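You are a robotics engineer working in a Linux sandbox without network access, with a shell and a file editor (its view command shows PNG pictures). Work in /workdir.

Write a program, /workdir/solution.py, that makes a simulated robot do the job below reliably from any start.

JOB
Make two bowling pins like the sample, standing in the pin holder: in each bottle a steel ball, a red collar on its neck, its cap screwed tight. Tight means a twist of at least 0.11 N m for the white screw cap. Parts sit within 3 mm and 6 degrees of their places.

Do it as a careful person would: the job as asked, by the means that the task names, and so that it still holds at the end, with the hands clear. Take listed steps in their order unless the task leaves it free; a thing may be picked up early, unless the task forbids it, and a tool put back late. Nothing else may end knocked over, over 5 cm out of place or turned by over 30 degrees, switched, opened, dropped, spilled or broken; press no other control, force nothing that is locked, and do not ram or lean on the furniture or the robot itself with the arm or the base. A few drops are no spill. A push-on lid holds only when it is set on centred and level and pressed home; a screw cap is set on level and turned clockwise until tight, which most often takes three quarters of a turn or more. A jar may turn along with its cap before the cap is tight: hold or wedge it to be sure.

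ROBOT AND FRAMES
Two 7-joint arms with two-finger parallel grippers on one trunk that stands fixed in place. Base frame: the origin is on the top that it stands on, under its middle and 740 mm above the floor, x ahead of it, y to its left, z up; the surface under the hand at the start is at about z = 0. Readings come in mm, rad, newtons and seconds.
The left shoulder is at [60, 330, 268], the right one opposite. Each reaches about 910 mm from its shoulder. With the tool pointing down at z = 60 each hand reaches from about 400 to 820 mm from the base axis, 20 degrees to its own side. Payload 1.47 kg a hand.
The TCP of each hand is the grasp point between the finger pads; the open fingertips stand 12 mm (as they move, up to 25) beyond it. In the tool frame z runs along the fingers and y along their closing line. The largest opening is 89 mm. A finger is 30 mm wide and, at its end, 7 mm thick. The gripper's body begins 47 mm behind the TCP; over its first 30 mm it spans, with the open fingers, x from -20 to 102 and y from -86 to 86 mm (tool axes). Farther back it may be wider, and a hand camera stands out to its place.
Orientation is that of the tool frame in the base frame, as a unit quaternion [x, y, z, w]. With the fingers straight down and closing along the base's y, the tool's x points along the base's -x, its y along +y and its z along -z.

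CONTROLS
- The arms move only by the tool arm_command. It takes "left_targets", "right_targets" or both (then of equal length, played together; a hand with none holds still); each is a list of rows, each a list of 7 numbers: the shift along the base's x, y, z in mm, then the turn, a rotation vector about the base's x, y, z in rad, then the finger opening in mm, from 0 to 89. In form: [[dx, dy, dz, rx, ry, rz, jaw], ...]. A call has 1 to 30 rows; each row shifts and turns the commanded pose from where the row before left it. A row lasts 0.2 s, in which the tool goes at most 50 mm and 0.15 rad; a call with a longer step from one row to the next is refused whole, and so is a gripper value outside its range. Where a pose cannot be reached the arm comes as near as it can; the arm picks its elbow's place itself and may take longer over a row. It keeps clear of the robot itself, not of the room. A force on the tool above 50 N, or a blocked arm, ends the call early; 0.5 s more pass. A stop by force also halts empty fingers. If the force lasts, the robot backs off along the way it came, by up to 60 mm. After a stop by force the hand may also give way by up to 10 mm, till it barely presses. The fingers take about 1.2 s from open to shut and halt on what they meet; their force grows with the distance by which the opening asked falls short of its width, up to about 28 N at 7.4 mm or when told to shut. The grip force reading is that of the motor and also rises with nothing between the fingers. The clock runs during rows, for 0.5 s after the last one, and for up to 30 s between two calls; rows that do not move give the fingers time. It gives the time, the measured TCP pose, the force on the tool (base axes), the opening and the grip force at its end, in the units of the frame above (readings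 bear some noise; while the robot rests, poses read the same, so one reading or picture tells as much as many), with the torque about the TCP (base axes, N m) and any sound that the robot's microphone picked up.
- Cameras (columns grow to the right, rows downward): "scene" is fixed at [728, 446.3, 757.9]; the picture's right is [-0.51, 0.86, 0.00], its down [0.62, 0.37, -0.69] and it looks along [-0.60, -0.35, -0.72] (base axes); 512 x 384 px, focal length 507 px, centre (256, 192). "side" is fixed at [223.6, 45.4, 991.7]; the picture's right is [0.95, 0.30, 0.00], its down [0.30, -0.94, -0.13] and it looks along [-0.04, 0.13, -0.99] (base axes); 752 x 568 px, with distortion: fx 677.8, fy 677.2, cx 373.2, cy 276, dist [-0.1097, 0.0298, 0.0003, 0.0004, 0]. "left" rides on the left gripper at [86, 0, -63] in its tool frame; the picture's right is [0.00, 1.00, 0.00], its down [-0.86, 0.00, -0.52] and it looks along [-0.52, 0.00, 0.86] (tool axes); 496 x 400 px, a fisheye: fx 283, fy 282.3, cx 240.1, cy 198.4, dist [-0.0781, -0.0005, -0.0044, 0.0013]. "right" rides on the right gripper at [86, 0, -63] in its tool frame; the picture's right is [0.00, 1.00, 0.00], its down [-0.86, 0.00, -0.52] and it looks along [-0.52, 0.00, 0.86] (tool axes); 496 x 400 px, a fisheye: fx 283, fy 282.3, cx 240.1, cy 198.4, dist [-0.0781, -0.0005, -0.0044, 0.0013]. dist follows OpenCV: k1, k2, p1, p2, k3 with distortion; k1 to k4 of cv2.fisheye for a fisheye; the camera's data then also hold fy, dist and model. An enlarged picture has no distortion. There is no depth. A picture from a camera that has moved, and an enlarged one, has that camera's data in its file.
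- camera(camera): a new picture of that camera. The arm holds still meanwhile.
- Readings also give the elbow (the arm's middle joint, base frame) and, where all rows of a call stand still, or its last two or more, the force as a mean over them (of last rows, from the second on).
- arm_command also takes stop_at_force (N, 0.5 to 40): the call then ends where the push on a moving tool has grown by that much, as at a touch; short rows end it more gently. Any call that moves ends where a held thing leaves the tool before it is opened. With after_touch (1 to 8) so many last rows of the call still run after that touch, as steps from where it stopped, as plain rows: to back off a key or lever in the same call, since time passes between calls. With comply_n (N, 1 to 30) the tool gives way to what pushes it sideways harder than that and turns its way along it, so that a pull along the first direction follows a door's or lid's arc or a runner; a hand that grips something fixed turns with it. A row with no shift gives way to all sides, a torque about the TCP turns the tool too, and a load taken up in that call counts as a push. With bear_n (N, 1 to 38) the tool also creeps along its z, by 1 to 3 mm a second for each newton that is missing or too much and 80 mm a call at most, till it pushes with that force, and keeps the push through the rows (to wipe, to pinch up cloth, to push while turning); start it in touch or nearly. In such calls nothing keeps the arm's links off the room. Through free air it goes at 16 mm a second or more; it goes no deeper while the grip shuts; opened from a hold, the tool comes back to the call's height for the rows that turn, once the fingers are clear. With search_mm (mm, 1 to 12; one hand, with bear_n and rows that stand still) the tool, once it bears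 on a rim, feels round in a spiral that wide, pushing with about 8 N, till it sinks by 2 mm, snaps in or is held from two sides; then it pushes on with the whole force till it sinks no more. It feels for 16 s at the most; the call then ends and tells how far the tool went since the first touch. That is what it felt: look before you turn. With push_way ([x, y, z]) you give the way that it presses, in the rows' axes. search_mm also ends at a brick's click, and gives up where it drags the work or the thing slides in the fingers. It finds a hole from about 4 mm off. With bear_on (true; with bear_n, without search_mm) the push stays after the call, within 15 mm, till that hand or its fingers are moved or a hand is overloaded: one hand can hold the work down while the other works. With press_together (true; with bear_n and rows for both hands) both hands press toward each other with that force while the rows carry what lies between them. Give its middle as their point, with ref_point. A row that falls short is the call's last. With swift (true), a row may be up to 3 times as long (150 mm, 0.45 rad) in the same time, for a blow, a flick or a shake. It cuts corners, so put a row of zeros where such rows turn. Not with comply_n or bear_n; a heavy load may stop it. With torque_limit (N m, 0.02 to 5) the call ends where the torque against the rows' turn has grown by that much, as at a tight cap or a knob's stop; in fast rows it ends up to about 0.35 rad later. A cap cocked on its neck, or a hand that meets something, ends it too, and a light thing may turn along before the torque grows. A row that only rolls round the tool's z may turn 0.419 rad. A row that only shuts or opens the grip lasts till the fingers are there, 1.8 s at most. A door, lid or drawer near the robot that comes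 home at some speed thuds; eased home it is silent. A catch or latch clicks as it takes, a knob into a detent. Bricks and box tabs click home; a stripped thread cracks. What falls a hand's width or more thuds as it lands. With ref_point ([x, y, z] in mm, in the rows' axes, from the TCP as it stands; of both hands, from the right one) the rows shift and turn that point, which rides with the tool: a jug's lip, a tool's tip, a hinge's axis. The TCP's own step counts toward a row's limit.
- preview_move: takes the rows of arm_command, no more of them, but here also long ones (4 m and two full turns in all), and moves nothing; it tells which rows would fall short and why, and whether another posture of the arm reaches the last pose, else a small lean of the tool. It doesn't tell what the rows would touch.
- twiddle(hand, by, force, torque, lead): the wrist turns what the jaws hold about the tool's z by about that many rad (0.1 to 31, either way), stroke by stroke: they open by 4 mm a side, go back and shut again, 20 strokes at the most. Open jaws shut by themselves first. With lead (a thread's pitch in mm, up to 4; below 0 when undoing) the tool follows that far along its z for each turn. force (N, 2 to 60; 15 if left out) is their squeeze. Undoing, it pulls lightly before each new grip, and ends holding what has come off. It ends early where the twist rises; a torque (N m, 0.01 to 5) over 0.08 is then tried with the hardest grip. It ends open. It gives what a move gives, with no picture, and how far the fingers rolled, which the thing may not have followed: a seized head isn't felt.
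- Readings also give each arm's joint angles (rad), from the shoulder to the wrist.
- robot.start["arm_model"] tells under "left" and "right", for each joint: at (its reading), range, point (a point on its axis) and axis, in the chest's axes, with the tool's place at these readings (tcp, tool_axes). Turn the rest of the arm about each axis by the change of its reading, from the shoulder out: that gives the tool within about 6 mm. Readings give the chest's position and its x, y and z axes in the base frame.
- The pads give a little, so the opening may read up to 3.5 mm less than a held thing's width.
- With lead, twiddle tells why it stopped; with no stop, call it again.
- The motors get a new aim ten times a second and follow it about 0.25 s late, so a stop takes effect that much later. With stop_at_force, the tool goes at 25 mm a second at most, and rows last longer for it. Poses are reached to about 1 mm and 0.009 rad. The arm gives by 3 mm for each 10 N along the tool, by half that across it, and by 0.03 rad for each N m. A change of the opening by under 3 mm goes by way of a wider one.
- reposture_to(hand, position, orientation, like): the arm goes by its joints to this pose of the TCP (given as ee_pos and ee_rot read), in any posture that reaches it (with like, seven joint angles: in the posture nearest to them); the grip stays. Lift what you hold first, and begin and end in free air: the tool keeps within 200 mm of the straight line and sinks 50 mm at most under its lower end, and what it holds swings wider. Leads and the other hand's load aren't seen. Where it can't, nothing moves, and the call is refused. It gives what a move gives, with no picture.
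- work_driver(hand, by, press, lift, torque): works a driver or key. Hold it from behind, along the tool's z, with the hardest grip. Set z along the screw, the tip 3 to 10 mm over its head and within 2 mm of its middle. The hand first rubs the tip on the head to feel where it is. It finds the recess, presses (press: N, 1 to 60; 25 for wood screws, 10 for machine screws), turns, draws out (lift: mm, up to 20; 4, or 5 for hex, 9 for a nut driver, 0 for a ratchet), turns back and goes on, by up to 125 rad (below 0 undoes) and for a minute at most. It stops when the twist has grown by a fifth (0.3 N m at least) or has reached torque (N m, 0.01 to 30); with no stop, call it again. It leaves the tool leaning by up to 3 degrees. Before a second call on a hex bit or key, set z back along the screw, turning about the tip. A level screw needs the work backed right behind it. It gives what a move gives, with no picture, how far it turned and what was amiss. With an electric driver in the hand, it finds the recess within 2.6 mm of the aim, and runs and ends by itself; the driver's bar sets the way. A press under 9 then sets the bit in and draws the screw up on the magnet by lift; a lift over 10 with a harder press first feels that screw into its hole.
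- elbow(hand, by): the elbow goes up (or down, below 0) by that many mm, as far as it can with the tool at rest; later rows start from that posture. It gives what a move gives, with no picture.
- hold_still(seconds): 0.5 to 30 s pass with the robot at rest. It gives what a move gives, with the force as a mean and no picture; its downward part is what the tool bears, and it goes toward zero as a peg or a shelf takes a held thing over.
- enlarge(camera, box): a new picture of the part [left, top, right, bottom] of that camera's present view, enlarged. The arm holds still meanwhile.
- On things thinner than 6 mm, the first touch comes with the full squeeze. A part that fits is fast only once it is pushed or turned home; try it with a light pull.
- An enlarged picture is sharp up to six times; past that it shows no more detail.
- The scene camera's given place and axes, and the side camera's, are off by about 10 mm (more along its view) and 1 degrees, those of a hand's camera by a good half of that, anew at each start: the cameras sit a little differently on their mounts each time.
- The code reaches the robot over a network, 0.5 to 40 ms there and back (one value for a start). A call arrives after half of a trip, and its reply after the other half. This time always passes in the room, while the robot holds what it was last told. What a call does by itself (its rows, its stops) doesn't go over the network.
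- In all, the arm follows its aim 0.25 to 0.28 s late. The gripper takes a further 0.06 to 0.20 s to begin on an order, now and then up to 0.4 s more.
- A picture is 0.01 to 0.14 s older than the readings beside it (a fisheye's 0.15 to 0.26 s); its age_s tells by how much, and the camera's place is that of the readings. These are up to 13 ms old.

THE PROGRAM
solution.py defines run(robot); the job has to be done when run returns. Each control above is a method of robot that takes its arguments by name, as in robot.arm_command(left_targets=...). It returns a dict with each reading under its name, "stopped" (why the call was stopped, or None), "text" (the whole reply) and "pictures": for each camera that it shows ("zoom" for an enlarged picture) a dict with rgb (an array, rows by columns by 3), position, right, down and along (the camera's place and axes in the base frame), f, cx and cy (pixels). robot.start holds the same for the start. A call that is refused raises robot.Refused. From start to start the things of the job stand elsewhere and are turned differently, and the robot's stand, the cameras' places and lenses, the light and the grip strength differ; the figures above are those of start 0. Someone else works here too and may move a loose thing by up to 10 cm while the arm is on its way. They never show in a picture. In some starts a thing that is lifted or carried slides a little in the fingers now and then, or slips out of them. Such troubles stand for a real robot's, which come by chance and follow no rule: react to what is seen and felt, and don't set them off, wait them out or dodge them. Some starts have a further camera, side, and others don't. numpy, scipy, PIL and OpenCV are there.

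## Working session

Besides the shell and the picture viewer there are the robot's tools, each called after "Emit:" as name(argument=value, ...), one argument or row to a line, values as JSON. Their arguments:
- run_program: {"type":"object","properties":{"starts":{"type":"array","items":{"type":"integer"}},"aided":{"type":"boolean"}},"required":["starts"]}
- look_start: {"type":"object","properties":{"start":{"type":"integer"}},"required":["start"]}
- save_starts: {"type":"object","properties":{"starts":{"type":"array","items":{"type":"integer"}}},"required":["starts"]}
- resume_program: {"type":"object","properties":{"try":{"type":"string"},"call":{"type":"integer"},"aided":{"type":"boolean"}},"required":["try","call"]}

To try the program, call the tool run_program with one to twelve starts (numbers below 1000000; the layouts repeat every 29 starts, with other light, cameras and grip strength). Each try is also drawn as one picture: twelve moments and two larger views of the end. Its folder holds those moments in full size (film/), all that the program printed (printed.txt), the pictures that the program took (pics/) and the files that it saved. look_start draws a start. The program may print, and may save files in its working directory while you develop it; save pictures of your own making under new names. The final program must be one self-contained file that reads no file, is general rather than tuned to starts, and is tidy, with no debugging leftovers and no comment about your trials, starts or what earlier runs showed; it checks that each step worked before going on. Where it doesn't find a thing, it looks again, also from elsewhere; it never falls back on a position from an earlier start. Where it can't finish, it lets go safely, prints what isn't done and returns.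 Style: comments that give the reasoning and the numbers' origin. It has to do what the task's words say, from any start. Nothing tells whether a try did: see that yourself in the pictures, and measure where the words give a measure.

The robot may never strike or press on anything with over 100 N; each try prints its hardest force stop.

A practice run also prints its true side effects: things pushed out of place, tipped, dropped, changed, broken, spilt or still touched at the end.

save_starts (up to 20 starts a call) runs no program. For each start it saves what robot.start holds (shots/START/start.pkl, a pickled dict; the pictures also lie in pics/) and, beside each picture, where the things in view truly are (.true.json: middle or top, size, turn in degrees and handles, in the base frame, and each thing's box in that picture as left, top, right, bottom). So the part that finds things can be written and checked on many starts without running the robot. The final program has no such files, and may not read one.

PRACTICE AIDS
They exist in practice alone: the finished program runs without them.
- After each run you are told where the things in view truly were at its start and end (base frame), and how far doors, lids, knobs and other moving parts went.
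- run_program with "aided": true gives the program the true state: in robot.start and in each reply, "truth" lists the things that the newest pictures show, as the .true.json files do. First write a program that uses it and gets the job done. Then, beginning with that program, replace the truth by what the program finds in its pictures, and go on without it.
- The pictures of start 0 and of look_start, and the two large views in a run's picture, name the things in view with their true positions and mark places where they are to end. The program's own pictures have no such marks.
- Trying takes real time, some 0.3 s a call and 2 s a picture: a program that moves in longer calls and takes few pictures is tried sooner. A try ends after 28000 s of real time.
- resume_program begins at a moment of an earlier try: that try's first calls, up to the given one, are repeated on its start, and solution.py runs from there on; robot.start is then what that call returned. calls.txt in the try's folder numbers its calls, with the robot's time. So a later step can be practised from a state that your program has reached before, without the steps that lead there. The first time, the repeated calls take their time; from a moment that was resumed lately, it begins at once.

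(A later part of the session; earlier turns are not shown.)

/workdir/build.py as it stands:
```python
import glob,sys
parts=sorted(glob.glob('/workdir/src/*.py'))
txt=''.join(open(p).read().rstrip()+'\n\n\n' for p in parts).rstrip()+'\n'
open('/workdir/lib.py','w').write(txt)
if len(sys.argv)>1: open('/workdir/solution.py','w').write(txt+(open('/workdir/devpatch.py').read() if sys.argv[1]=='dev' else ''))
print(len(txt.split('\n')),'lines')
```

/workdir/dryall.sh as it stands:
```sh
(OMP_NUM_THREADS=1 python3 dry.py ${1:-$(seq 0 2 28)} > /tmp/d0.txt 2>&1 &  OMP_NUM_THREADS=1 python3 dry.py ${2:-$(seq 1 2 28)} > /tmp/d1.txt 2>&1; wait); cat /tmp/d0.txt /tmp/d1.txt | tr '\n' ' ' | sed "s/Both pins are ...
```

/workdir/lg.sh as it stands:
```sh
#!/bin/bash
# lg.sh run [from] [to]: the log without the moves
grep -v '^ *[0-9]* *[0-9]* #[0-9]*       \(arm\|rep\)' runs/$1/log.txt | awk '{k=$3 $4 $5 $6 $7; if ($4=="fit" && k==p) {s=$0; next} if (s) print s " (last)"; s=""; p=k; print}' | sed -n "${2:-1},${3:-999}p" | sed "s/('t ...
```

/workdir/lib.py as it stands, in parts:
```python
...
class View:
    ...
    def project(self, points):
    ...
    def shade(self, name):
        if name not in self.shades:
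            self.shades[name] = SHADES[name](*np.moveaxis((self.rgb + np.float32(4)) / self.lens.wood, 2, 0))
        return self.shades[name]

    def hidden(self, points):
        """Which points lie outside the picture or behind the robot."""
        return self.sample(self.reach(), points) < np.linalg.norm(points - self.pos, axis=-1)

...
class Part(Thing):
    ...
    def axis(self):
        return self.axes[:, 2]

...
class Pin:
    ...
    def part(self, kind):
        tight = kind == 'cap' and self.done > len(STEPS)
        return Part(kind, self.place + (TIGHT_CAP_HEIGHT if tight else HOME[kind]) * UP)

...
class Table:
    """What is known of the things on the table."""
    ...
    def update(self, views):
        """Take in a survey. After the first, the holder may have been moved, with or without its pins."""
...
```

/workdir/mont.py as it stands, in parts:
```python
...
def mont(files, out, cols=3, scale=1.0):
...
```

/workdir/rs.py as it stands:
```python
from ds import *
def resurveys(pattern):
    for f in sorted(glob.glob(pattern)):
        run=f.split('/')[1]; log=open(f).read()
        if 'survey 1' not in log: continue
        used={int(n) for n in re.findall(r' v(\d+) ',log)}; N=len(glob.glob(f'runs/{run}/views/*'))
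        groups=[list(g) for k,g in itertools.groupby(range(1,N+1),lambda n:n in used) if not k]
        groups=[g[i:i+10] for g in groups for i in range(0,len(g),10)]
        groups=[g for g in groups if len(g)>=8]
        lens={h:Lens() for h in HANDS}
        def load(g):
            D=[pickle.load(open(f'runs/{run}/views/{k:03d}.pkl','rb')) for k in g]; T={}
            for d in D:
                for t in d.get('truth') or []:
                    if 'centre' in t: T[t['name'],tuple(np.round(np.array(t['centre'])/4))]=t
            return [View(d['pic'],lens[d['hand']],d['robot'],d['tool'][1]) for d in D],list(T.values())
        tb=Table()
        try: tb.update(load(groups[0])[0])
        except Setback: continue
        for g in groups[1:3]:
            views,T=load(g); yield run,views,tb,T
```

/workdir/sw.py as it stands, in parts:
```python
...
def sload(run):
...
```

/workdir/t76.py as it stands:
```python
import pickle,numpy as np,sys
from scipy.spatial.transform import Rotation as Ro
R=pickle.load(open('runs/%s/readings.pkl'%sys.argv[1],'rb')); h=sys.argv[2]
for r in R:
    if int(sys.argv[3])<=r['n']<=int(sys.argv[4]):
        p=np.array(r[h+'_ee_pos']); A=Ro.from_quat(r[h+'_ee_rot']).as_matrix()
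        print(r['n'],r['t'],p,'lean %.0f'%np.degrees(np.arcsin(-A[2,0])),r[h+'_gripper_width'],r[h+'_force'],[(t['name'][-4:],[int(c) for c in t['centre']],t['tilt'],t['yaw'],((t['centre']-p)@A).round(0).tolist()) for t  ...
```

```bash
cd /workdir && cat /tmp/t79.txt; W=175 ./lg.sh 074_start755634 1 42
```

```text
208 [(0.13, '040_start92'), (0.13, '048_start178'), (0.14, '047_start163'), (0.14, '051_start222'), (0.15, '047_start163')] 80.42506742477417
 43 0 #0 survey 0
 68 161 #24 found [('bot', [236.0, 123.0, 53.0], 65), ('cap', [414.0, 192.0, 14.0], 20), ('cap', [229.0, 371.0, 16.0], 0), ('col', [466.0, 295.0, 5.0], 0), ('col', [139.0, 135
 68 161 #24 advance pin-1:0
 68 161 #24 take right lean -45 open 60 cost 0.9 bottle [236. 123. 53.]
 73 176 #28 fit measure<look_closely v11 bottle 0.99/177 [235.8 123.9 52.8] moved [-0.7 1.1 0. ] tilt 64.8 ([236.0, 123.0, 52.0], 64)
 78 187 #35 fit_in right pin-1:0 
 78 188 #37 REFUSED reposture_to it found no way there; nothing moved [ 1.3 0.1 -0. 2.7 0.3 -0.5 -0.1] from [ 1.4 0. 0. 2. -0.4 1.1 -1.4]
 81 192 #40 fit aim<fit_in v12 bottle 0.90/210 [270.1 116.9 109.3] moved [ 0.5 -0.6 -2.8] tilt 1.0 ([270.0, 118.0, 110.0], 1)
 81 192 #40 fit locate<aim v12 holder 1.00/12 [270.2 160.3 -0.3] moved [ 0.3 0. -0.3] tilt 0.0 ([270.0, 160.0, 15.0], 0)
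 82 192 #40 fit locate<aim v12 holder 0.00/6 [278. 154.4 0. ] moved [0. 0. 0.] tilt 0.0 ([270.0, 160.0, 15.0], 0) (last)
 82 192 #40 SETBACK in fit_in the holder is no longer where it was seen
 82 192 #40 SETBACK in advance the holder is no longer where it was seen
 82 192 #40 clear_away
 84 196 #41 set_aside right 
 92 212 #49 survey 1
 113 244 #70 found [('bot', [370.0, 131.0, 62.0], 0), ('cap', [229.0, 371.0, 16.0], 0), ('cap', [414.0, 192.0, 14.0], 20), ('col', [466.0, 295.0, 5.0], 0), ('col', [139.0, 135
 113 244 #70 advance pin-1:0
 114 244 #70 take left lean 0 open 60 cost 0.0 bottle [370. 131. 62.]
 117 252 #73 fit measure<look_closely v23 bottle 1.00/200 [371.6 130.7 62. ] moved [ 1.9 -0.6 0. ] tilt 0.0 ([370.0, 131.0, 62.0], 0)
 121 262 #80 fit_in left pin-1:0 
 123 263 #82 fit aim<fit_in v24 bottle 0.81/425 [270.7 115.7 111.3] moved [ 0.9 -1.6 -0.8] tilt 0.9 ([269.0, 117.0, 112.0], 0)
 123 263 #82 fit locate<aim v24 holder 0.92/76 [271.9 159.4 0.5] moved [ 2.2 -1. 0.5] tilt 0.0 ([270.0, 160.0, 15.0], 0)
 128 275 #90 is_home pin-1:0 bottle left
 130 275 #91 fit inspect<is_home v25 bottle 1.00/366 [272.5 115.5 67.7] moved [ 0.3 -0.9 -0.3] tilt 0.2 ([271.0, 117.0, 68.0], 0)
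 130 275 #91 advance pin-1:1
 130 275 #91 is_home pin-1:1 ball
 131 277 #93 fit locate<holds_ball v26 bottle 0.98/233 [272.8 115.9 66.9] moved [ 0.7 -0.5 -1.1] tilt 0.0 ([271.0, 117.0, 68.0], 0)
 131 277 #93 advance pin1:1
 132 277 #93 take left lean -15 open 36 cost 0.3 ball [287. 403. 14.]
 134 282 #97 fit measure<look_closely v27 ball 0.86/29 [286.2 403.3 14. ] moved [-0.5 0.7 0. ] tilt 0.0 ([287.0, 403.0, 14.0], 0)
 135 282 #98 fit look_closely<take v28 ball 0.86/69 [286.9 403.4 14. ] moved [0.7 0.1 0. ] tilt 0.0 ([287.0, 403.0, 14.0], 0)
 138 291 #104 fit_in left pin1:1 
 140 293 #106 fit aim<fit_in v29 ball 0.84/56 [271. 196.5 164.8] moved [1.6 0.3 1. ] tilt 0.2 ([270.0, 196.0, 164.0], 1)
 140 293 #106 fit locate<aim v29 bottle 1.00/309 [271.8 202.6 67.7] moved [ 2.1 -0.8 -0.3] tilt 0.0 ([270.0, 203.0, 68.0], 0)
 148 307 #115 is_home pin1:1 ball left
 149 308 #117 fit locate<holds_ball v30 bottle 0.95/233 [271.5 202.8 66.7] moved [-0.3 0.2 -1.3] tilt 0.0 ([270.0, 203.0, 68.0], 0)
 149 308 #117 advance pin-1:2
 150 308 #117 take right lean 0 open 57 cost 0.0 collar [139. 135. 5.]
 154 318 #122 fit measure<look_closely v31 collar 0.97/110 [137.6 135.8 5. ] moved [-1.1 0.4 0. ] tilt 0.0 ([139.0, 135.0, 5.0], 0)
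 158 330 #130 fit_in right pin-1:2 
 160 332 #133 fit aim<fit_in v32 collar 0.96/196 [271.9 114.5 160.8] moved [-0.9 -1.6 -0.5] tilt 0.8 ([275.0, 115.0, 161.0], 1)
 160 332 #133 fit locate<aim v32 bottle 0.99/290 [268.7 116.3 67.5] moved [-4.1 0.4 -0.5] tilt 0.0 ([271.0, 117.0, 68.0], 0)
```

```bash
cd /workdir && python3 build.py && bash dryall.sh "12" "28"; python3 build.py dev
```

```text
1906 lines
12: ok 51+200 8s 28: ok 53+200 9s 
1906 lines
```

Emit:
run_program(
  starts=[29012,29028,29010,29011,29003,29002,29015,29008,29020,29021,29019,29013],
  aided=true,
)

```text
start 29012: the program ran to its end; ended at 586 s after 361 calls; force stops 0; side effects: none; picture: runs/075_start29012/film.png
truly, at the start (base frame, mm): empty white bottle middle [117.0, 112.0, 56.0], turned -165.0 degrees; steel ball middle [225.0, 475.0, 14.0], turned 85.0 degrees; red collar middle [31.0, 464.0, 5.0], turned -146.0 degrees; empty white bottle middle [84.0, 216.0, 56.0], turned -154.0 degrees; steel ball middle [258.0, 584.0, 8.0], turned 2.0 degrees; red collar middle [113.0, 407.0, 5.0], turned -95.0 degrees; white screw cap middle [379.0, 388.0, 10.0], turned 10.0 degrees; white screw cap middle [326.0, 239.0, 16.0], turned 13.0 degrees; folded t-shirt middle [39.0, 700.0, 31.0], turned 91.0 degrees; folded t-shirt middle [39.0, 708.0, 10.0], turned 89.0 degrees; green long-sleeved shirt middle [269.0, -101.0, 26.0]; red t-shirt middle [298.0, 730.0, 22.0]; pin work board middle [260.0, 310.0, 73.0], turned 90.0 degrees
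truly, at the end (base frame, mm): empty white bottle middle [219.0, 268.0, 68.0], turned -170.0 degrees; steel ball middle [219.0, 268.0, 24.0], turned -69.0 degrees; red collar middle [223.0, 353.0, 101.0], turned 166.0 degrees; empty white bottle middle [222.0, 354.0, 68.0], turned -160.0 degrees; steel ball middle [222.0, 354.0, 24.0], turned -86.0 degrees; red collar middle [218.0, 268.0, 101.0], turned -119.0 degrees; white screw cap middle [222.0, 354.0, 118.0], turned 148.0 degrees; white screw cap middle [219.0, 268.0, 118.0], turned -148.0 degrees; red t-shirt middle [298.0, 730.0, 22.0]; green long-sleeved shirt middle [269.0, -101.0, 26.0]
Both pins are made.

start 29028: the program ran to its end; ended at 483 s after 289 calls; force stops 0; side effects: big pin1 on the floor; picture: runs/075_start29028/film.png
truly, at the start (base frame, mm): empty white bottle middle [380.0, 169.0, 56.0], turned -90.0 degrees; steel ball middle [388.0, 404.0, 8.0], turned -44.0 degrees; red collar middle [358.0, 485.0, 11.0], turned 124.0 degrees; empty white bottle middle [250.0, 103.0, 62.0], turned 64.0 degrees; steel ball middle [113.0, 192.0, 8.0], turned -90.0 degrees; red collar middle [314.0, 332.0, 11.0], turned 34.0 degrees; white screw cap middle [397.0, 580.0, 10.0], turned -77.0 degrees; white screw cap middle [74.0, 452.0, 10.0], turned 146.0 degrees; green long-sleeved shirt middle [269.0, -101.0, 26.0]; red t-shirt middle [298.0, 730.0, 22.0]; pin work board middle [260.0, 310.0, 73.0], turned 90.0 degrees; pin holder middle [220.0, 310.0, 15.0], turned 90.0 degrees
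truly, at the end (base frame, mm): empty white bottle middle [1084.0, 378.0, -721.0], turned -72.0 degrees; steel ball middle [388.0, 404.0, 8.0], turned -44.0 degrees; red collar middle [358.0, 485.0, 11.0], turned 124.0 degrees; empty white bottle middle [220.0, 269.0, 68.0], turned 72.0 degrees; steel ball middle [220.0, 269.0, 24.0], turned 132.0 degrees; red collar middle [220.0, 268.0, 101.0], turned 9.0 degrees; white screw cap middle [397.0, 580.0, 10.0], turned -77.0 degrees; white screw cap middle [220.0, 269.0, 118.0], turned 171.0 degrees; red t-shirt middle [298.0, 730.0, 22.0]; green long-sleeved shirt middle [269.0, -101.0, 26.0]
Setback: the bottle slipped out of the right hand
Setback: the bottle is no longer where it was seen
Setback: no bottle was found
Setback: no bottle was found
Not done for one pin: put the bottle in, put the ball in, put the collar in, put the cap in, tighten the cap

start 29010: the program ran to its end; ended at 525 s after 342 calls; force stops 0; side effects: none; picture: runs/075_start29010/film.png
truly, at the start (base frame, mm): empty white bottle middle [363.0, 123.0, 62.0], turned -108.0 degrees; steel ball middle [287.0, 403.0, 14.0], turned -167.0 degrees; red collar middle [466.0, 295.0, 5.0], turned -169.0 degrees; empty white bottle middle [431.0, 53.0, 56.0], turned 81.0 degrees; steel ball middle [349.0, 284.0, 26.0], turned -65.0 degrees; red collar middle [139.0, 135.0, 5.0], turned -175.0 degrees; white screw cap middle [229.0, 371.0, 16.0], turned 18.0 degrees; white screw cap middle [414.0, 192.0, 15.0], turned 70.0 degrees; pin work board middle [310.0, 160.0, 73.0], turned 90.0 degrees; pin holder middle [270.0, 160.0, 15.0], turned 90.0 degrees; red t-shirt middle [348.0, 580.0, 22.0]; folded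 t-shirt middle [89.0, 550.0, 31.0], turned 91.0 degrees; folded t-shirt middle [90.0, 558.0, 10.0], turned 89.0 degrees; green long-sleeved shirt middle [319.0, -251.0, 26.0]
truly, at the end (base frame, mm): empty white bottle middle [273.0, 202.0, 68.0], turned -137.0 degrees; steel ball middle [273.0, 202.0, 24.0], turned 129.0 degrees; red collar middle [273.0, 202.0, 101.0], turned 168.0 degrees; empty white bottle middle [274.0, 117.0, 68.0], turned 92.0 degrees; steel ball middle [274.0, 117.0, 24.0], turned -127.0 degrees; red collar middle [275.0, 116.0, 101.0], turned -165.0 degrees; white screw cap middle [273.0, 202.0, 118.0], turned 159.0 degrees; white screw cap middle [274.0, 117.0, 118.0], turned -128.0 degrees; red t-shirt middle [348.0, 580.0, 22.0]; green long-sleeved shirt middle [319.0, -251.0, 26.0]; folded t-shirt middle [89.0, 550.0, 31.0], turned 91.0 degrees; folded t-shirt middle [90.0, 558.0, 10.0], turned 89.0 degrees
Both pins are made.

start 29011: the program ran to its end; ended at 550 s after 330 calls; force stops 0; side effects: none; picture: runs/075_start29011/film.png
truly, at the start (base frame, mm): empty white bottle middle [297.0, 453.0, 62.0], turned -17.0 degrees; steel ball middle [152.0, 372.0, 8.0], turned 150.0 degrees; red collar middle [343.0, 231.0, 11.0], turned 118.0 degrees; empty white bottle middle [407.0, 147.0, 56.0], turned -24.0 degrees; steel ball middle [112.0, 215.0, 8.0], turned -26.0 degrees; red collar middle [386.0, 412.0, 5.0], turned 20.0 degrees; white screw cap middle [372.0, 56.0, 13.0], turned -56.0 degrees; white screw cap middle [420.0, 319.0, 10.0], turned -43.0 degrees; pin holder middle [220.0, 260.0, 15.0], turned 90.0 degrees; pin work board middle [260.0, 260.0, 73.0], turned 90.0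 degrees; green long-sleeved shirt middle [269.0, -151.0, 26.0]; red t-shirt middle [298.0, 680.0, 22.0]
truly, at the end (base frame, mm): empty white bottle middle [221.0, 304.0, 68.0], turned -66.0 degrees; steel ball middle [221.0, 304.0, 24.0], turned 69.0 degrees; red collar middle [222.0, 219.0, 101.0], turned 154.0 degrees; empty white bottle middle [221.0, 219.0, 68.0], turned 25.0 degrees; steel ball middle [221.0, 219.0, 24.0], turned -17.0 degrees; red collar middle [221.0, 303.0, 101.0], turned -130.0 degrees; white screw cap middle [221.0, 219.0, 118.0], turned 163.0 degrees; white screw cap middle [221.0, 304.0, 118.0], turned 132.0 degrees; red t-shirt middle [298.0, 680.0, 22.0]; green long-sleeved shirt middle [269.0, -151.0, 26.0]
Both pins are made.

start 29003: the program ran to its end; ended at 511 s after 334 calls; force stops 0; side effects: none; picture: runs/075_start29003/film.png
truly, at the start (base frame, mm): empty white bottle middle [403.0, 145.0, 56.0], turned -33.0 degrees; steel ball middle [275.0, 322.0, 24.0], turned 157.0 degrees; red collar middle [265.0, 310.0, 11.0], turned 90.0 degrees; empty white bottle middle [416.0, 240.0, 56.0], turned -29.0 degrees; steel ball middle [319.0, 102.0, 14.0], turned 108.0 degrees; red collar middle [363.0, 328.0, 10.0], turned 77.0 degrees; white screw cap middle [325.0, 10.0, 16.0], turned -15.0 degrees; white screw cap middle [96.0, 141.0, 10.0], turned 164.0 degrees; red t-shirt middle [298.0, 530.0, 22.0]; pin work board middle [260.0, 110.0, 73.0], turned 90.0 degrees; pin holder middle [220.0, 110.0, 15.0], turned 90.0 degrees
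truly, at the end (base frame, mm): empty white bottle middle [221.0, 66.0, 68.0], turned -43.0 degrees; steel ball middle [219.0, 153.0, 24.0], turned -162.0 degrees; red collar middle [221.0, 66.0, 101.0], turned 90.0 degrees; empty white bottle middle [219.0, 153.0, 68.0], turned -53.0 degrees; steel ball middle [221.0, 66.0, 24.0], turned 40.0 degrees; red collar middle [218.0, 153.0, 101.0], turned -22.0 degrees; white screw cap middle [221.0, 66.0, 118.0], turned -158.0 degrees; white screw cap middle [219.0, 153.0, 118.0], turned -39.0 degrees; red t-shirt middle [298.0, 530.0, 22.0]; green long-sleeved shirt middle [269.0, -301.0, 26.0]
Both pins are made.

start 29002: the program ran to its end; ended at 525 s after 333 calls; force stops 0; side effects: none; picture: runs/075_start29002/film.png
truly, at the start (base frame, mm): empty white bottle middle [453.0, 65.0, 56.0], turned -126.0 degrees; steel ball middle [340.0, 349.0, 14.0], turned 63.0 degrees; red collar middle [454.0, 195.0, 5.0], turned 43.0 degrees; empty white bottle middle [479.0, 144.0, 19.0], turned 88.0 degrees; steel ball middle [271.0, 504.0, 8.0], turned -69.0 degrees; red collar middle [453.0, 316.0, 5.0], turned 167.0 degrees; white screw cap middle [168.0, -16.0, 10.0], turned 125.0 degrees; white screw cap middle [313.0, -28.0, 16.0], turned -54.0 degrees; red t-shirt middle [348.0, 580.0, 22.0]; pin work board middle [310.0, 160.0, 73.0], turned 90.0 degrees; pin holder middle [270.0, 160.0, 15.0], turned 90.0 degrees; green long-sleeved shirt middle [319.0, -251.0, 26.0]; folded t-shirt middle [89.0, 550.0, 31.0], turned 91.0 degrees; folded t-shirt middle [89.0, 558.0, 10.0], turned 89.0 degrees
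truly, at the end (base frame, mm): empty white bottle middle [271.0, 120.0, 68.0], turned -79.0 degrees; steel ball middle [271.0, 120.0, 24.0], turned 12.0 degrees; red collar middle [271.0, 120.0, 101.0], turned 46.0 degrees; empty white bottle middle [270.0, 206.0, 68.0], turned -55.0 degrees; steel ball middle [270.0, 206.0, 24.0], turned -108.0 degrees; red collar middle [270.0, 206.0, 101.0], turned 142.0 degrees; white screw cap middle [270.0, 206.0, 118.0], turned -36.0 degrees; white screw cap middle [271.0, 120.0, 118.0], turned 143.0 degrees; red t-shirt middle [348.0, 580.0, 22.0]; green long-sleeved shirt middle [319.0, -251.0, 26.0]; folded t-shirt middle [89.0, 550.0, 31.0], turned 91.0 degrees; folded t-shirt middle [89.0, 558.0, 10.0], turned 89.0 degrees
Both pins are made.

start 29015: the program ran to its end; ended at 497 s after 322 calls; force stops 0; side effects: none; picture: runs/075_start29015/film.png
truly, at the start (base frame, mm): empty white bottle middle [106.0, 67.0, 56.0], turned 92.0 degrees; steel ball middle [389.0, 32.0, 8.0], turned 152.0 degrees; red collar middle [30.0, 232.0, 5.0], turned 56.0 degrees; empty white bottle middle [103.0, 137.0, 56.0], turned -86.0 degrees; steel ball middle [299.0, 120.0, 14.0], turned -171.0 degrees; red collar middle [234.0, 285.0, 11.0], turned 110.0 degrees; white screw cap middle [350.0, 119.0, 16.0], turned -129.0 degrees; white screw cap middle [320.0, -84.0, 16.0], turned -123.0 degrees; red t-shirt middle [298.0, 530.0, 22.0]; pin work board middle [260.0, 110.0, 73.0], turned 90.0 degrees; pin holder middle [220.0, 110.0, 15.0], turned 90.0 degrees
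truly, at the end (base frame, mm): empty white bottle middle [220.0, 70.0, 68.0], turned 53.0 degrees; steel ball middle [220.0, 70.0, 24.0], turned -112.0 degrees; red collar middle [221.0, 70.0, 101.0], turned -9.0 degrees; empty white bottle middle [221.0, 156.0, 68.0], turned -116.0 degrees; steel ball middle [221.0, 156.0, 24.0], turned -168.0 degrees; red collar middle [221.0, 156.0, 101.0], turned 109.0 degrees; white screw cap middle [221.0, 156.0, 118.0], turned 90.0 degrees; white screw cap middle [220.0, 70.0, 118.0], turned 90.0 degrees; red t-shirt middle [298.0, 530.0, 22.0]; green long-sleeved shirt middle [269.0, -301.0, 26.0]
Both pins are made.

start 29008: the program ran to its end; ended at 579 s after 360 calls; force stops 0; side effects: none; picture: runs/075_start29008/film.png
truly, at the start (base frame, mm): empty white bottle middle [471.0, 98.0, 19.0], turned 97.0 degrees; steel ball middle [147.0, 167.0, 8.0], turned -159.0 degrees; red collar middle [447.0, 133.0, 5.0], turned 109.0 degrees; empty white bottle middle [324.0, -22.0, 62.0], turned -174.0 degrees; steel ball middle [296.0, 378.0, 14.0], turned 177.0 degrees; red collar middle [400.0, 262.0, 11.0], turned 152.0 degrees; white screw cap middle [289.0, 429.0, 10.0], turned 113.0 degrees; white screw cap middle [132.0, 191.0, 10.0], turned -112.0 degrees; red t-shirt middle [348.0, 580.0, 22.0]; pin work board middle [310.0, 160.0, 73.0], turned 90.0 degrees; pin holder middle [270.0, 160.0, 15.0], turned 90.0 degrees; green long-sleeved shirt middle [319.0, -251.0, 26.0]; folded t-shirt middle [89.0, 550.0, 31.0], turned 91.0 degrees; folded t-shirt middle [90.0, 558.0, 10.0], turned 89.0 degrees
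truly, at the end (base frame, mm): empty white bottle middle [271.0, 205.0, 68.0], turned -52.0 degrees; steel ball middle [272.0, 119.0, 24.0], turned -134.0 degrees; red collar middle [272.0, 119.0, 101.0], turned 108.0 degrees; empty white bottle middle [272.0, 119.0, 68.0], turned -168.0 degrees; steel ball middle [271.0, 205.0, 24.0], turned -168.0 degrees; red collar middle [272.0, 205.0, 101.0], turned 171.0 degrees; white screw cap middle [271.0, 205.0, 118.0], turned -125.0 degrees; white screw cap middle [272.0, 119.0, 118.0], turned 81.0 degrees; red t-shirt middle [348.0, 580.0, 22.0]; green long-sleeved shirt middle [319.0, -251.0, 26.0]; folded t-shirt middle [89.0, 550.0, 31.0], turned 91.0 degrees; folded t-shirt middle [90.0, 558.0, 10.0], turned 89.0 degrees
Setback: the right hand did not get hold of the cap
Both pins are made.

start 29020: the program ran to its end; ended at 509 s after 325 calls; force stops 0; side effects: none; picture: runs/075_start29020/film.png
truly, at the start (base frame, mm): empty white bottle middle [428.0, 40.0, 19.0], turned -77.0 degrees; steel ball middle [84.0, 135.0, 8.0], turned -62.0 degrees; red collar middle [294.0, 336.0, 11.0], turned 37.0 degrees; empty white bottle middle [415.0, -88.0, 56.0], turned -164.0 degrees; steel ball middle [148.0, -6.0, 8.0], turned -75.0 degrees; red collar middle [57.0, 134.0, 5.0], turned 159.0 degrees; white screw cap middle [140.0, 187.0, 10.0], turned -33.0 degrees; white screw cap middle [402.0, 82.0, 10.0], turned -37.0 degrees; red t-shirt middle [298.0, 530.0, 22.0]; pin work board middle [260.0, 110.0, 73.0], turned 90.0 degrees; pin holder middle [220.0, 110.0, 15.0], turned 90.0 degrees
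truly, at the end (base frame, mm): empty white bottle middle [220.0, 153.0, 68.0], turned 37.0 degrees; steel ball middle [220.0, 153.0, 24.0], turned 18.0 degrees; red collar middle [219.0, 154.0, 101.0], turned 37.0 degrees; empty white bottle middle [221.0, 67.0, 68.0], turned -166.0 degrees; steel ball middle [221.0, 67.0, 24.0], turned -72.0 degrees; red collar middle [220.0, 66.0, 101.0], turned 128.0 degrees; white screw cap middle [220.0, 153.0, 118.0], turned 126.0 degrees; white screw cap middle [221.0, 67.0, 118.0], turned 152.0 degrees; red t-shirt middle [298.0, 530.0, 22.0]; green long-sleeved shirt middle [269.0, -301.0, 26.0]
Both pins are made.

start 29021: the program ran to its end; ended at 525 s after 325 calls; force stops 0; side effects: none; picture: runs/075_start29021/film.png
truly, at the start (base frame, mm): empty white bottle middle [486.0, 23.0, 19.0], turned 93.0 degrees; steel ball middle [179.0, 169.0, 8.0], turned -160.0 degrees; red collar middle [169.0, 301.0, 5.0], turned 8.0 degrees; empty white bottle middle [369.0, 187.0, 62.0], turned -90.0 degrees; steel ball middle [319.0, 408.0, 14.0], turned 31.0 degrees; red collar middle [201.0, 389.0, 9.0], turned 72.0 degrees; white screw cap middle [435.0, 151.0, 10.0], turned -154.0 degrees; white screw cap middle [370.0, 386.0, 16.0], turned -154.0 degrees; pin work board middle [310.0, 160.0, 73.0], turned 90.0 degrees; pin holder middle [270.0, 160.0, 15.0], turned 90.0 degrees; red t-shirt middle [348.0, 580.0, 22.0]; green long-sleeved shirt middle [319.0, -251.0, 26.0]; folded t-shirt middle [89.0, 550.0, 31.0], turned 91.0 degrees
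truly, at the end (base frame, mm): empty white bottle middle [390.0, 24.0, 25.0], turned 16.0 degrees; steel ball middle [229.0, 129.0, 24.0], turned 166.0 degrees; red collar middle [228.0, 129.0, 101.0], turned 125.0 degrees; empty white bottle middle [229.0, 129.0, 68.0], turned -90.0 degrees; steel ball middle [319.0, 408.0, 14.0], turned 31.0 degrees; red collar middle [201.0, 389.0, 9.0], turned 72.0 degrees; white screw cap middle [229.0, 129.0, 118.0], turned 34.0 degrees; white screw cap middle [370.0, 386.0, 16.0], turned -154.0 degrees; red t-shirt middle [348.0, 580.0, 22.0]; green long-sleeved shirt middle [319.0, -251.0, 26.0]; folded t-shirt middle [89.0, 550.0, 31.0], turned 91.0 degrees; folded t-shirt middle [89.0, 558.0, 10.0], turned 89.0 degrees
Setback: the holder is no longer where it was seen
Setback: no bottle was found
Setback: no bottle was found
Setback: no bottle was found
Setback: no bottle was found
Not done for one pin: put the bottle in, put the ball in, put the collar in, put the cap in, tighten the cap

start 29019: the program ran to its end; ended at 526 s after 327 calls; force stops 0; side effects: none; picture: runs/075_start29019/film.png
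truly, at the start (base frame, mm): empty white bottle middle [341.0, 136.0, 62.0], turned 26.0 degrees; steel ball middle [132.0, 44.0, 8.0], turned 49.0 degrees; red collar middle [110.0, 234.0, 5.0], turned -30.0 degrees; empty white bottle middle [392.0, 254.0, 56.0], turned -177.0 degrees; steel ball middle [381.0, 73.0, 8.0], turned -82.0 degrees; red collar middle [372.0, 375.0, 9.0], turned 160.0 degrees; white screw cap middle [352.0, 309.0, 16.0], turned 164.0 degrees; white screw cap middle [286.0, 270.0, 16.0], turned -91.0 degrees; red t-shirt middle [298.0, 630.0, 22.0]; pin work board middle [260.0, 210.0, 73.0], turned 90.0 degrees; green long-sleeved shirt middle [269.0, -201.0, 26.0]; pin holder middle [220.0, 210.0, 15.0], turned 90.0 degrees
truly, at the end (base frame, mm): empty white bottle middle [221.0, 171.0, 68.0], turned 26.0 degrees; steel ball middle [221.0, 171.0, 24.0], turned 105.0 degrees; red collar middle [222.0, 171.0, 101.0], turned -33.0 degrees; empty white bottle middle [222.0, 257.0, 68.0], turned -151.0 degrees; steel ball middle [222.0, 257.0, 24.0], turned -28.0 degrees; red collar middle [222.0, 258.0, 101.0], turned -157.0 degrees; white screw cap middle [222.0, 257.0, 118.0], turned 73.0 degrees; white screw cap middle [221.0, 171.0, 118.0], turned 110.0 degrees; red t-shirt middle [298.0, 630.0, 22.0]; green long-sleeved shirt middle [269.0, -201.0, 26.0]
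Both pins are made.

start 29013: the program ran to its end; ended at 529 s after 341 calls; force stops 0; side effects: none; picture: runs/075_start29013/film.png
truly, at the start (base frame, mm): empty white bottle middle [125.0, 244.0, 56.0], turned -2.0 degrees; steel ball middle [180.0, 396.0, 14.0], turned -6.0 degrees; red collar middle [325.0, 261.0, 11.0], turned -86.0 degrees; empty white bottle middle [405.0, 236.0, 56.0], turned -67.0 degrees; steel ball middle [265.0, 391.0, 14.0], turned 143.0 degrees; red collar middle [300.0, 492.0, 5.0], turned 9.0 degrees; white screw cap middle [307.0, -15.0, 16.0], turned 66.0 degrees; white screw cap middle [108.0, 56.0, 10.0], turned -124.0 degrees; folded t-shirt middle [39.0, 600.0, 31.0], turned 91.0 degrees; folded t-shirt middle [39.0, 608.0, 10.0], turned 89.0 degrees; pin work board middle [260.0, 210.0, 73.0], turned 90.0 degrees; pin holder middle [220.0, 210.0, 15.0], turned 90.0 degrees; green long-sleeved shirt middle [269.0, -201.0, 26.0]; red t-shirt middle [298.0, 630.0, 22.0]
truly, at the end (base frame, mm): empty white bottle middle [222.0, 254.0, 68.0], turned 72.0 degrees; steel ball middle [222.0, 254.0, 24.0], turned 13.0 degrees; red collar middle [224.0, 167.0, 101.0], turned -76.0 degrees; empty white bottle middle [223.0, 168.0, 68.0], turned -80.0 degrees; steel ball middle [223.0, 168.0, 24.0], turned 34.0 degrees; red collar middle [222.0, 254.0, 101.0], turned -79.0 degrees; white screw cap middle [223.0, 168.0, 118.0], turned -79.0 degrees; white screw cap middle [222.0, 254.0, 118.0], turned 51.0 degrees; red t-shirt middle [298.0, 630.0, 22.0]; green long-sleeved shirt middle [269.0, -201.0, 26.0]
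Both pins are made.
```

```bash
cd /workdir && W=175 ./lg.sh 075_start29021 1 34 | grep -v "hook\|is_home"; echo; W=175 ./lg.sh 075_start29028 1 30 | grep -v "hook\|is_home"; python3 t66.py 075 360
```

```text
 0 0 #0 survey 0
 47 30 #23 found [('bot', [370.0, 187.0, 62.0], 0), ('bot', [459.0, 21.0, 20.0], 90), ('cap', [371.0, 386.0, 16.0], 0), ('cap', [437.0, 150.0, 10.0], 0), ('col', [202.0, 389.0
 47 30 #23 advance pin-1:0
 47 30 #23 take left lean -75 open 60 cost 1.2 bottle [459. 21. 20.]
 51 40 #26 fit measure<look_closely v11 bottle 0.54/176 [456.2 22.2 20. ] moved [-3. 1.7 0. ] tilt 90.0 ([486.0, 23.0, 19.0], 90)
 55 50 #33 fit_in left pin-1:0 
 59 54 #36 fit aim<fit_in v12 bottle 0.45/401 [272.9 117.3 118.2] moved [1.5 1.2 5.8] tilt 1.0 ([271.0, 117.0, 81.0], 179)
 63 54 #36 fit aim<fit_in v12 bottle 0.26/401 [274.6 114.1 122. ] moved [ 0.2 -0.1 0.3] tilt 9.1 ([271.0, 117.0, 81.0], 179) (last)
 63 54 #36 fit locate<aim v12 holder 0.06/90 [267.9 158.4 3.9] moved [-3.3 -1.1 3.9] tilt 0.0 ([243.0, 167.0, 15.0], 0)
 64 54 #36 fit locate<aim v12 holder 0.03/88 [279.8 154.3 0.6] moved [0.5 0.7 0.6] tilt 0.0 ([243.0, 167.0, 15.0], 0) (last)
 64 54 #36 SETBACK in fit_in the holder is no longer where it was seen
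 64 54 #36 SETBACK in advance the holder is no longer where it was seen
 64 54 #36 clear_away
 66 61 #37 set_aside left 
 73 74 #44 survey 1
 98 104 #65 found [('bot', [370.0, 186.0, 62.0], 0), ('cap', [371.0, 386.0, 16.0], 0), ('cap', [437.0, 149.0, 10.0], 0), ('col', [201.0, 389.0, 9.0], 13), ('col', [170.0, 301.
 98 104 #65 advance pin-1:0
 102 111 #67 take left lean 0 open 60 cost 0.0 bottle [370. 186. 62.]
 104 115 #70 fit measure<look_closely v24 bottle 0.85/198 [368.3 187.4 62. ] moved [-1.6 1.3 0. ] tilt 0.0 ([369.0, 187.0, 62.0], 0)
 108 125 #77 fit_in left pin-1:0 
 110 126 #79 fit aim<fit_in v25 bottle 0.81/431 [229.7 126.4 112.8] moved [0.5 0.4 1.1] tilt 0.9 ([230.0, 126.0, 111.0], 0)
 110 126 #79 fit locate<aim v25 holder 0.91/157 [242.9 167.5 1.3] moved [-1.1 1.1 1.3] tilt 0.0 ([243.0, 167.0, 15.0], 0)
 119 141 #90 advance pin1:0
 121 143 #92 SETBACK in advance no bottle was found
 121 143 #92 clear_away
 122 149 #94 survey -1

 0 0 #0 survey 0
 39 31 #23 found [('bot', [250.0, 103.0, 62.0], 0), ('bot', [380.0, 170.0, 56.0], 0), ('cap', [396.0, 580.0, 10.0], 0), ('cap', [73.0, 452.0, 10.0], 0), ('col', [313.0, 333.0,
 39 31 #23 advance pin-1:0
 41 31 #23 take right lean 0 open 60 cost 0.0 bottle [250. 103. 62.]
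 47 47 #27 fit measure<look_closely v11 bottle 0.93/194 [249.7 103.7 62. ] moved [-0.2 0.7 0. ] tilt 0.0 ([250.0, 103.0, 62.0], 0)
 51 57 #34 fit_in right pin-1:0 
 55 60 #36 fit aim<fit_in v12 bottle 0.84/390 [220.5 267.2 113.1] moved [0.6 0.3 1. ] tilt 0.8 ([220.0, 267.0, 112.0], 0)
 55 60 #36 fit locate<aim v12 holder 0.99/166 [219.9 310.2 1.3] moved [ 0.9 -0.3 1.3] tilt 0.0 ([220.0, 310.0, 15.0], 0)
 62 73 #46 advance pin1:0
 63 73 #46 take right lean -15 open 60 cost 0.3 bottle [380. 170. 56.]
 67 80 #49 fit measure<look_closely v14 bottle 1.00/168 [381.8 168.8 56. ] moved [ 1.5 -0.9 0. ] tilt 0.0 ([380.0, 169.0, 56.0], 0)
 70 89 #55 LOST None : 26.0
right_gripper_force: 1.2
right_joint angles: [0.836, 0.679, 0.075, 1.279, 0.155, 1.353, -2.286]
right_elbow: [211.3, -161.6, 462.2]
right joints allow a turn about the tool's z of: [5.76, -0.873]
chest position: [0.0, 0.2, 267.9]
chest axes: [[1.0, 0.0, 0.0], [0.0, 1.0, 0.0], [0.0, 0.0, 1.0]]
 70 89 #55 SETBACK in take the bottle slipped out of the right hand
 70 89 #55 SETBACK in advance the bottle slipped out of the right hand
 70 89 #55 clear_away
 73 97 #58 survey 1
 99 127 #79 found [('bot', [138.0, 717.0, 20.0], 90), ('cap', [396.0, 580.0, 10.0], 0), ('cap', [73.0, 452.0, 10.0], 0), ('col', [313.0, 332.0, 11.0], 0), ('col', [357.0, 485.
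 99 127 #79 advance pin1:0
 99 127 #79 take left lean -75 open 60 cost 1.2 bottle [138. 717. 20.]
 102 134 #82 fit measure<look_closely v25 bottle 0.19/205 [136.5 709.8 20. ] moved [-1.6 -7.1 0. ] tilt 90.0 ([220.0, 268.0, 68.0], 0)
 102 134 #82 SETBACK in take the bottle is no longer where it was seen
 102 134 #82 SETBACK in advance the bottle is no longer where it was seen
22 yaw [0.   0.   1.   1.   3.85] stuck 0
0.0 [0, 1, 1, 4] [130, 24, 24, 25] -30 19.1 0.1 075_start29012
1.0 [0, 0, 2, 0] [131, 24, 24, 24] -15 19.6 -0.0 075_start29028
```

```bash
cd /workdir && python3 t76.py 075_start29028 right 50 58 | cut -c1-170; cat > t80.py <<'EOF'
from rs import *; import lib, sw, mont, vz
run=sys.argv[1]
views,lens,T=sw.sload(run); tb=Table()
m0=Table.measure
def m(self,views,part,reaches):
    p0=part.pos.copy(); r=m0(self,views,part,reaches)
    if part.kind=='bottle' and part.tilt>1: print(p0.round(),'->',part.pos.round(),part.axis.round(2),round(r,2))
    return r
Table.measure=m
tb.update(views)
b=[t for t in T if t['name'].endswith('bottle') and t['tilt']>20][0]; c=np.array(b['centre']); print(b)
ims=[]
vs=[v for v in views if not v.hidden(c[None])[0]]
for v in vs:
    u=v.project(c); ims.append(cv2.resize(cv2.getRectSubPix(np.ascontiguousarray(v.rgb[...,::-1]),(160,160),tuple(map(float,u))),(220,220)))
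for v in vs:
    u=v.project(c); ims.append(cv2.resize(cv2.getRectSubPix(np.uint8(255*np.dstack([v.shade('white')]*3)),(160,160),tuple(map(float,u))),(220,220)))
mont.mont(ims,'/workdir/v/m.png',len(vs))
for run,views,tb,T in resurveys(f'runs/{run}/log.txt'):
    print('resurvey',[(t['centre'],t['tilt']) for t in T if t['name'].endswith('bottle')]); tb.update(views)
EOF
python3 t80.py 075_start29021
```

```text
51 81.3 [403.7 168.8 141.1] lean -15 60.0 [0.0, -0.5, -0.2] [('ttle', [380, 169, 56], 0, -90.0, [1.0, -0.0, 88.0])] []
52 85.3 [384.3 169.   74.1] lean -15 60.0 [0.1, 0.1, -0.8] [('ttle', [380, 169, 56], 0, -90.0, [-0.0, -0.0, 19.0])] []
53 86.6 [383.5 169.4  74.2] lean -15 40.0 [0.7, 0.1, 0.6] [('ttle', [380, 169, 56], 0, -90.0, [-1.0, -0.0, 18.0])] []
54 88.0 [384.7 168.4  88.5] lean -15 40.0 [0.4, -0.3, 0.3] [('ttle', [381, 168, 70], 0, -90.0, [-1.0, -0.0, 19.0])] []
56 90.6 [406.9 167.7 154.5] lean -15 39.9 [-0.8, 0.6, -0.2] [] ['heard: thud']
57 94.2 [424.8 168.4 213.5] lean -15 39.9 [0.5, 0.1, 0.2] [] []
58 96.9 [ 418.  -383.6  330.1] lean -0 39.9 [-0.1, 0.0, 0.5] [] []
[473.  20.  20.] -> [481.  22.  20.] [1.   0.05 0.  ] 0.5
[457.  20.  20.] -> [459.  21.  20.] [-1.   -0.06  0.  ] 0.51
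[197. 568.  20.] -> [197. 565.  20.] [-0.05  1.    0.  ] 0.23
[198. 552.  20.] -> [196. 554.  20.] [ 0.15 -0.99  0.  ] 0.2
[405. 166.  20.] -> [403. 170.  26.] [-0.94  0.33  0.  ] 0.11
[420. 159.  20.] -> [413. 164.  26.] [ 0.88 -0.47  0.  ] 0.17
[371. 390.  26.] -> [374. 392.  26.] [0.14 0.99 0.  ] 0.07
[369. 375.  26.] -> [371. 376.  26.] [-0.1  -0.99  0.  ] 0.07
[197. 535.  20.] -> [196. 536.  20.] [-0.15  0.99  0.  ] 0.15
[198. 520.  20.] -> [197. 526.  20.] [ 0.16 -0.99  0.  ] 0.17
{'name': 'empty white bottle', 'centre': [486.0, 23.0, 19.0], 'size': [40.0, 38.0, 112.0], 'yaw': 93.0, 'tilt': 90, 'foot_top_z': [0.0, 38.0]}
[473.  20.  20.] -> [481.  22.  20.] [1.   0.05 0.  ] 0.5
[457.  20.  20.] -> [459.  21.  20.] [-1.   -0.06  0.  ] 0.51
[197. 568.  20.] -> [197. 565.  20.] [-0.05  1.    0.  ] 0.23
[198. 552.  20.] -> [196. 554.  20.] [ 0.15 -0.99  0.  ] 0.2
[405. 166.  20.] -> [403. 170.  26.] [-0.94  0.33  0.  ] 0.11
[420. 159.  20.] -> [413. 164.  26.] [ 0.88 -0.47  0.  ] 0.17
[371. 390.  26.] -> [374. 392.  26.] [0.14 0.99 0.  ] 0.07
[369. 375.  26.] -> [371. 376.  26.] [-0.1  -0.99  0.  ] 0.07
[197. 535.  20.] -> [196. 536.  20.] [-0.15  0.99  0.  ] 0.15
[198. 520.  20.] -> [197. 526.  20.] [ 0.16 -0.99  0.  ] 0.17
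resurvey [([370.0, 100.0, 62.0], 180), ([369.0, 187.0, 62.0], 0)]
[197. 568.  20.] -> [196. 568.  20.] [-0.02  1.    0.  ] 0.2
[198. 552.  20.] -> [192. 556.  20.] [ 0.07 -1.    0.  ] 0.27
[405. 166.  20.] -> [404. 170.  26.] [-0.92  0.39  0.  ] 0.12
[420. 159.  20.] -> [415. 162.  26.] [ 0.88 -0.48  0.  ] 0.14
[371. 385.  26.] -> [371. 387.  26.] [0.05 1.   0.  ] 0.06
[369. 370.  26.] -> [368. 364.  26.] [-0.17 -0.99  0.  ] 0.08
[450. 150.  20.] -> [449. 149.  26.] [ 1.   -0.09  0.  ] 0.05
[434. 150.  20.] -> [434. 155.  22.] [-0.99  0.12  0.  ] 0.07
resurvey [([370.0, 100.0, 62.0], 180), ([229.0, 126.0, 68.0], 0)]
[197. 573.  20.] -> [196. 576.  20.] [-0.09  1.    0.  ] 0.21
[198. 557.  20.] -> [198. 558.  20.] [ 0.18 -0.98  0.  ] 0.22
[371. 390.  26.] -> [378. 394.  26.] [0. 1. 0.] 0.17
[369. 375.  26.] -> [377. 365.  26.] [-0.03 -1.    0.  ] 0.2
[500. 733.  20.] -> [502. 732.  20.] [-0.62  0.79  0.  ] 0.07
[510. 722.  20.] -> [521. 720.  20.] [ 0.64 -0.77  0.  ] 0.1
[194. 605.  20.] -> [189. 607.  20.] [-0.16  0.99  0.  ] 0.21
[196. 590.  20.] -> [190. 590.  20.] [ 0.13 -0.99  0.  ] 0.25
[380.  93.  26.] -> [378.  95.  26.] [-0.67  0.74  0.  ] 0.09
[390.  82.  26.] -> [392.  81.  26.] [ 0.73 -0.69  0.  ] 0.11
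[197. 540.  20.] -> [198. 543.  20.] [-0.04  1.    0.  ] 0.18
[198. 525.  20.] -> [198. 527.  20.] [ 0.13 -0.99  0.  ] 0.16
```

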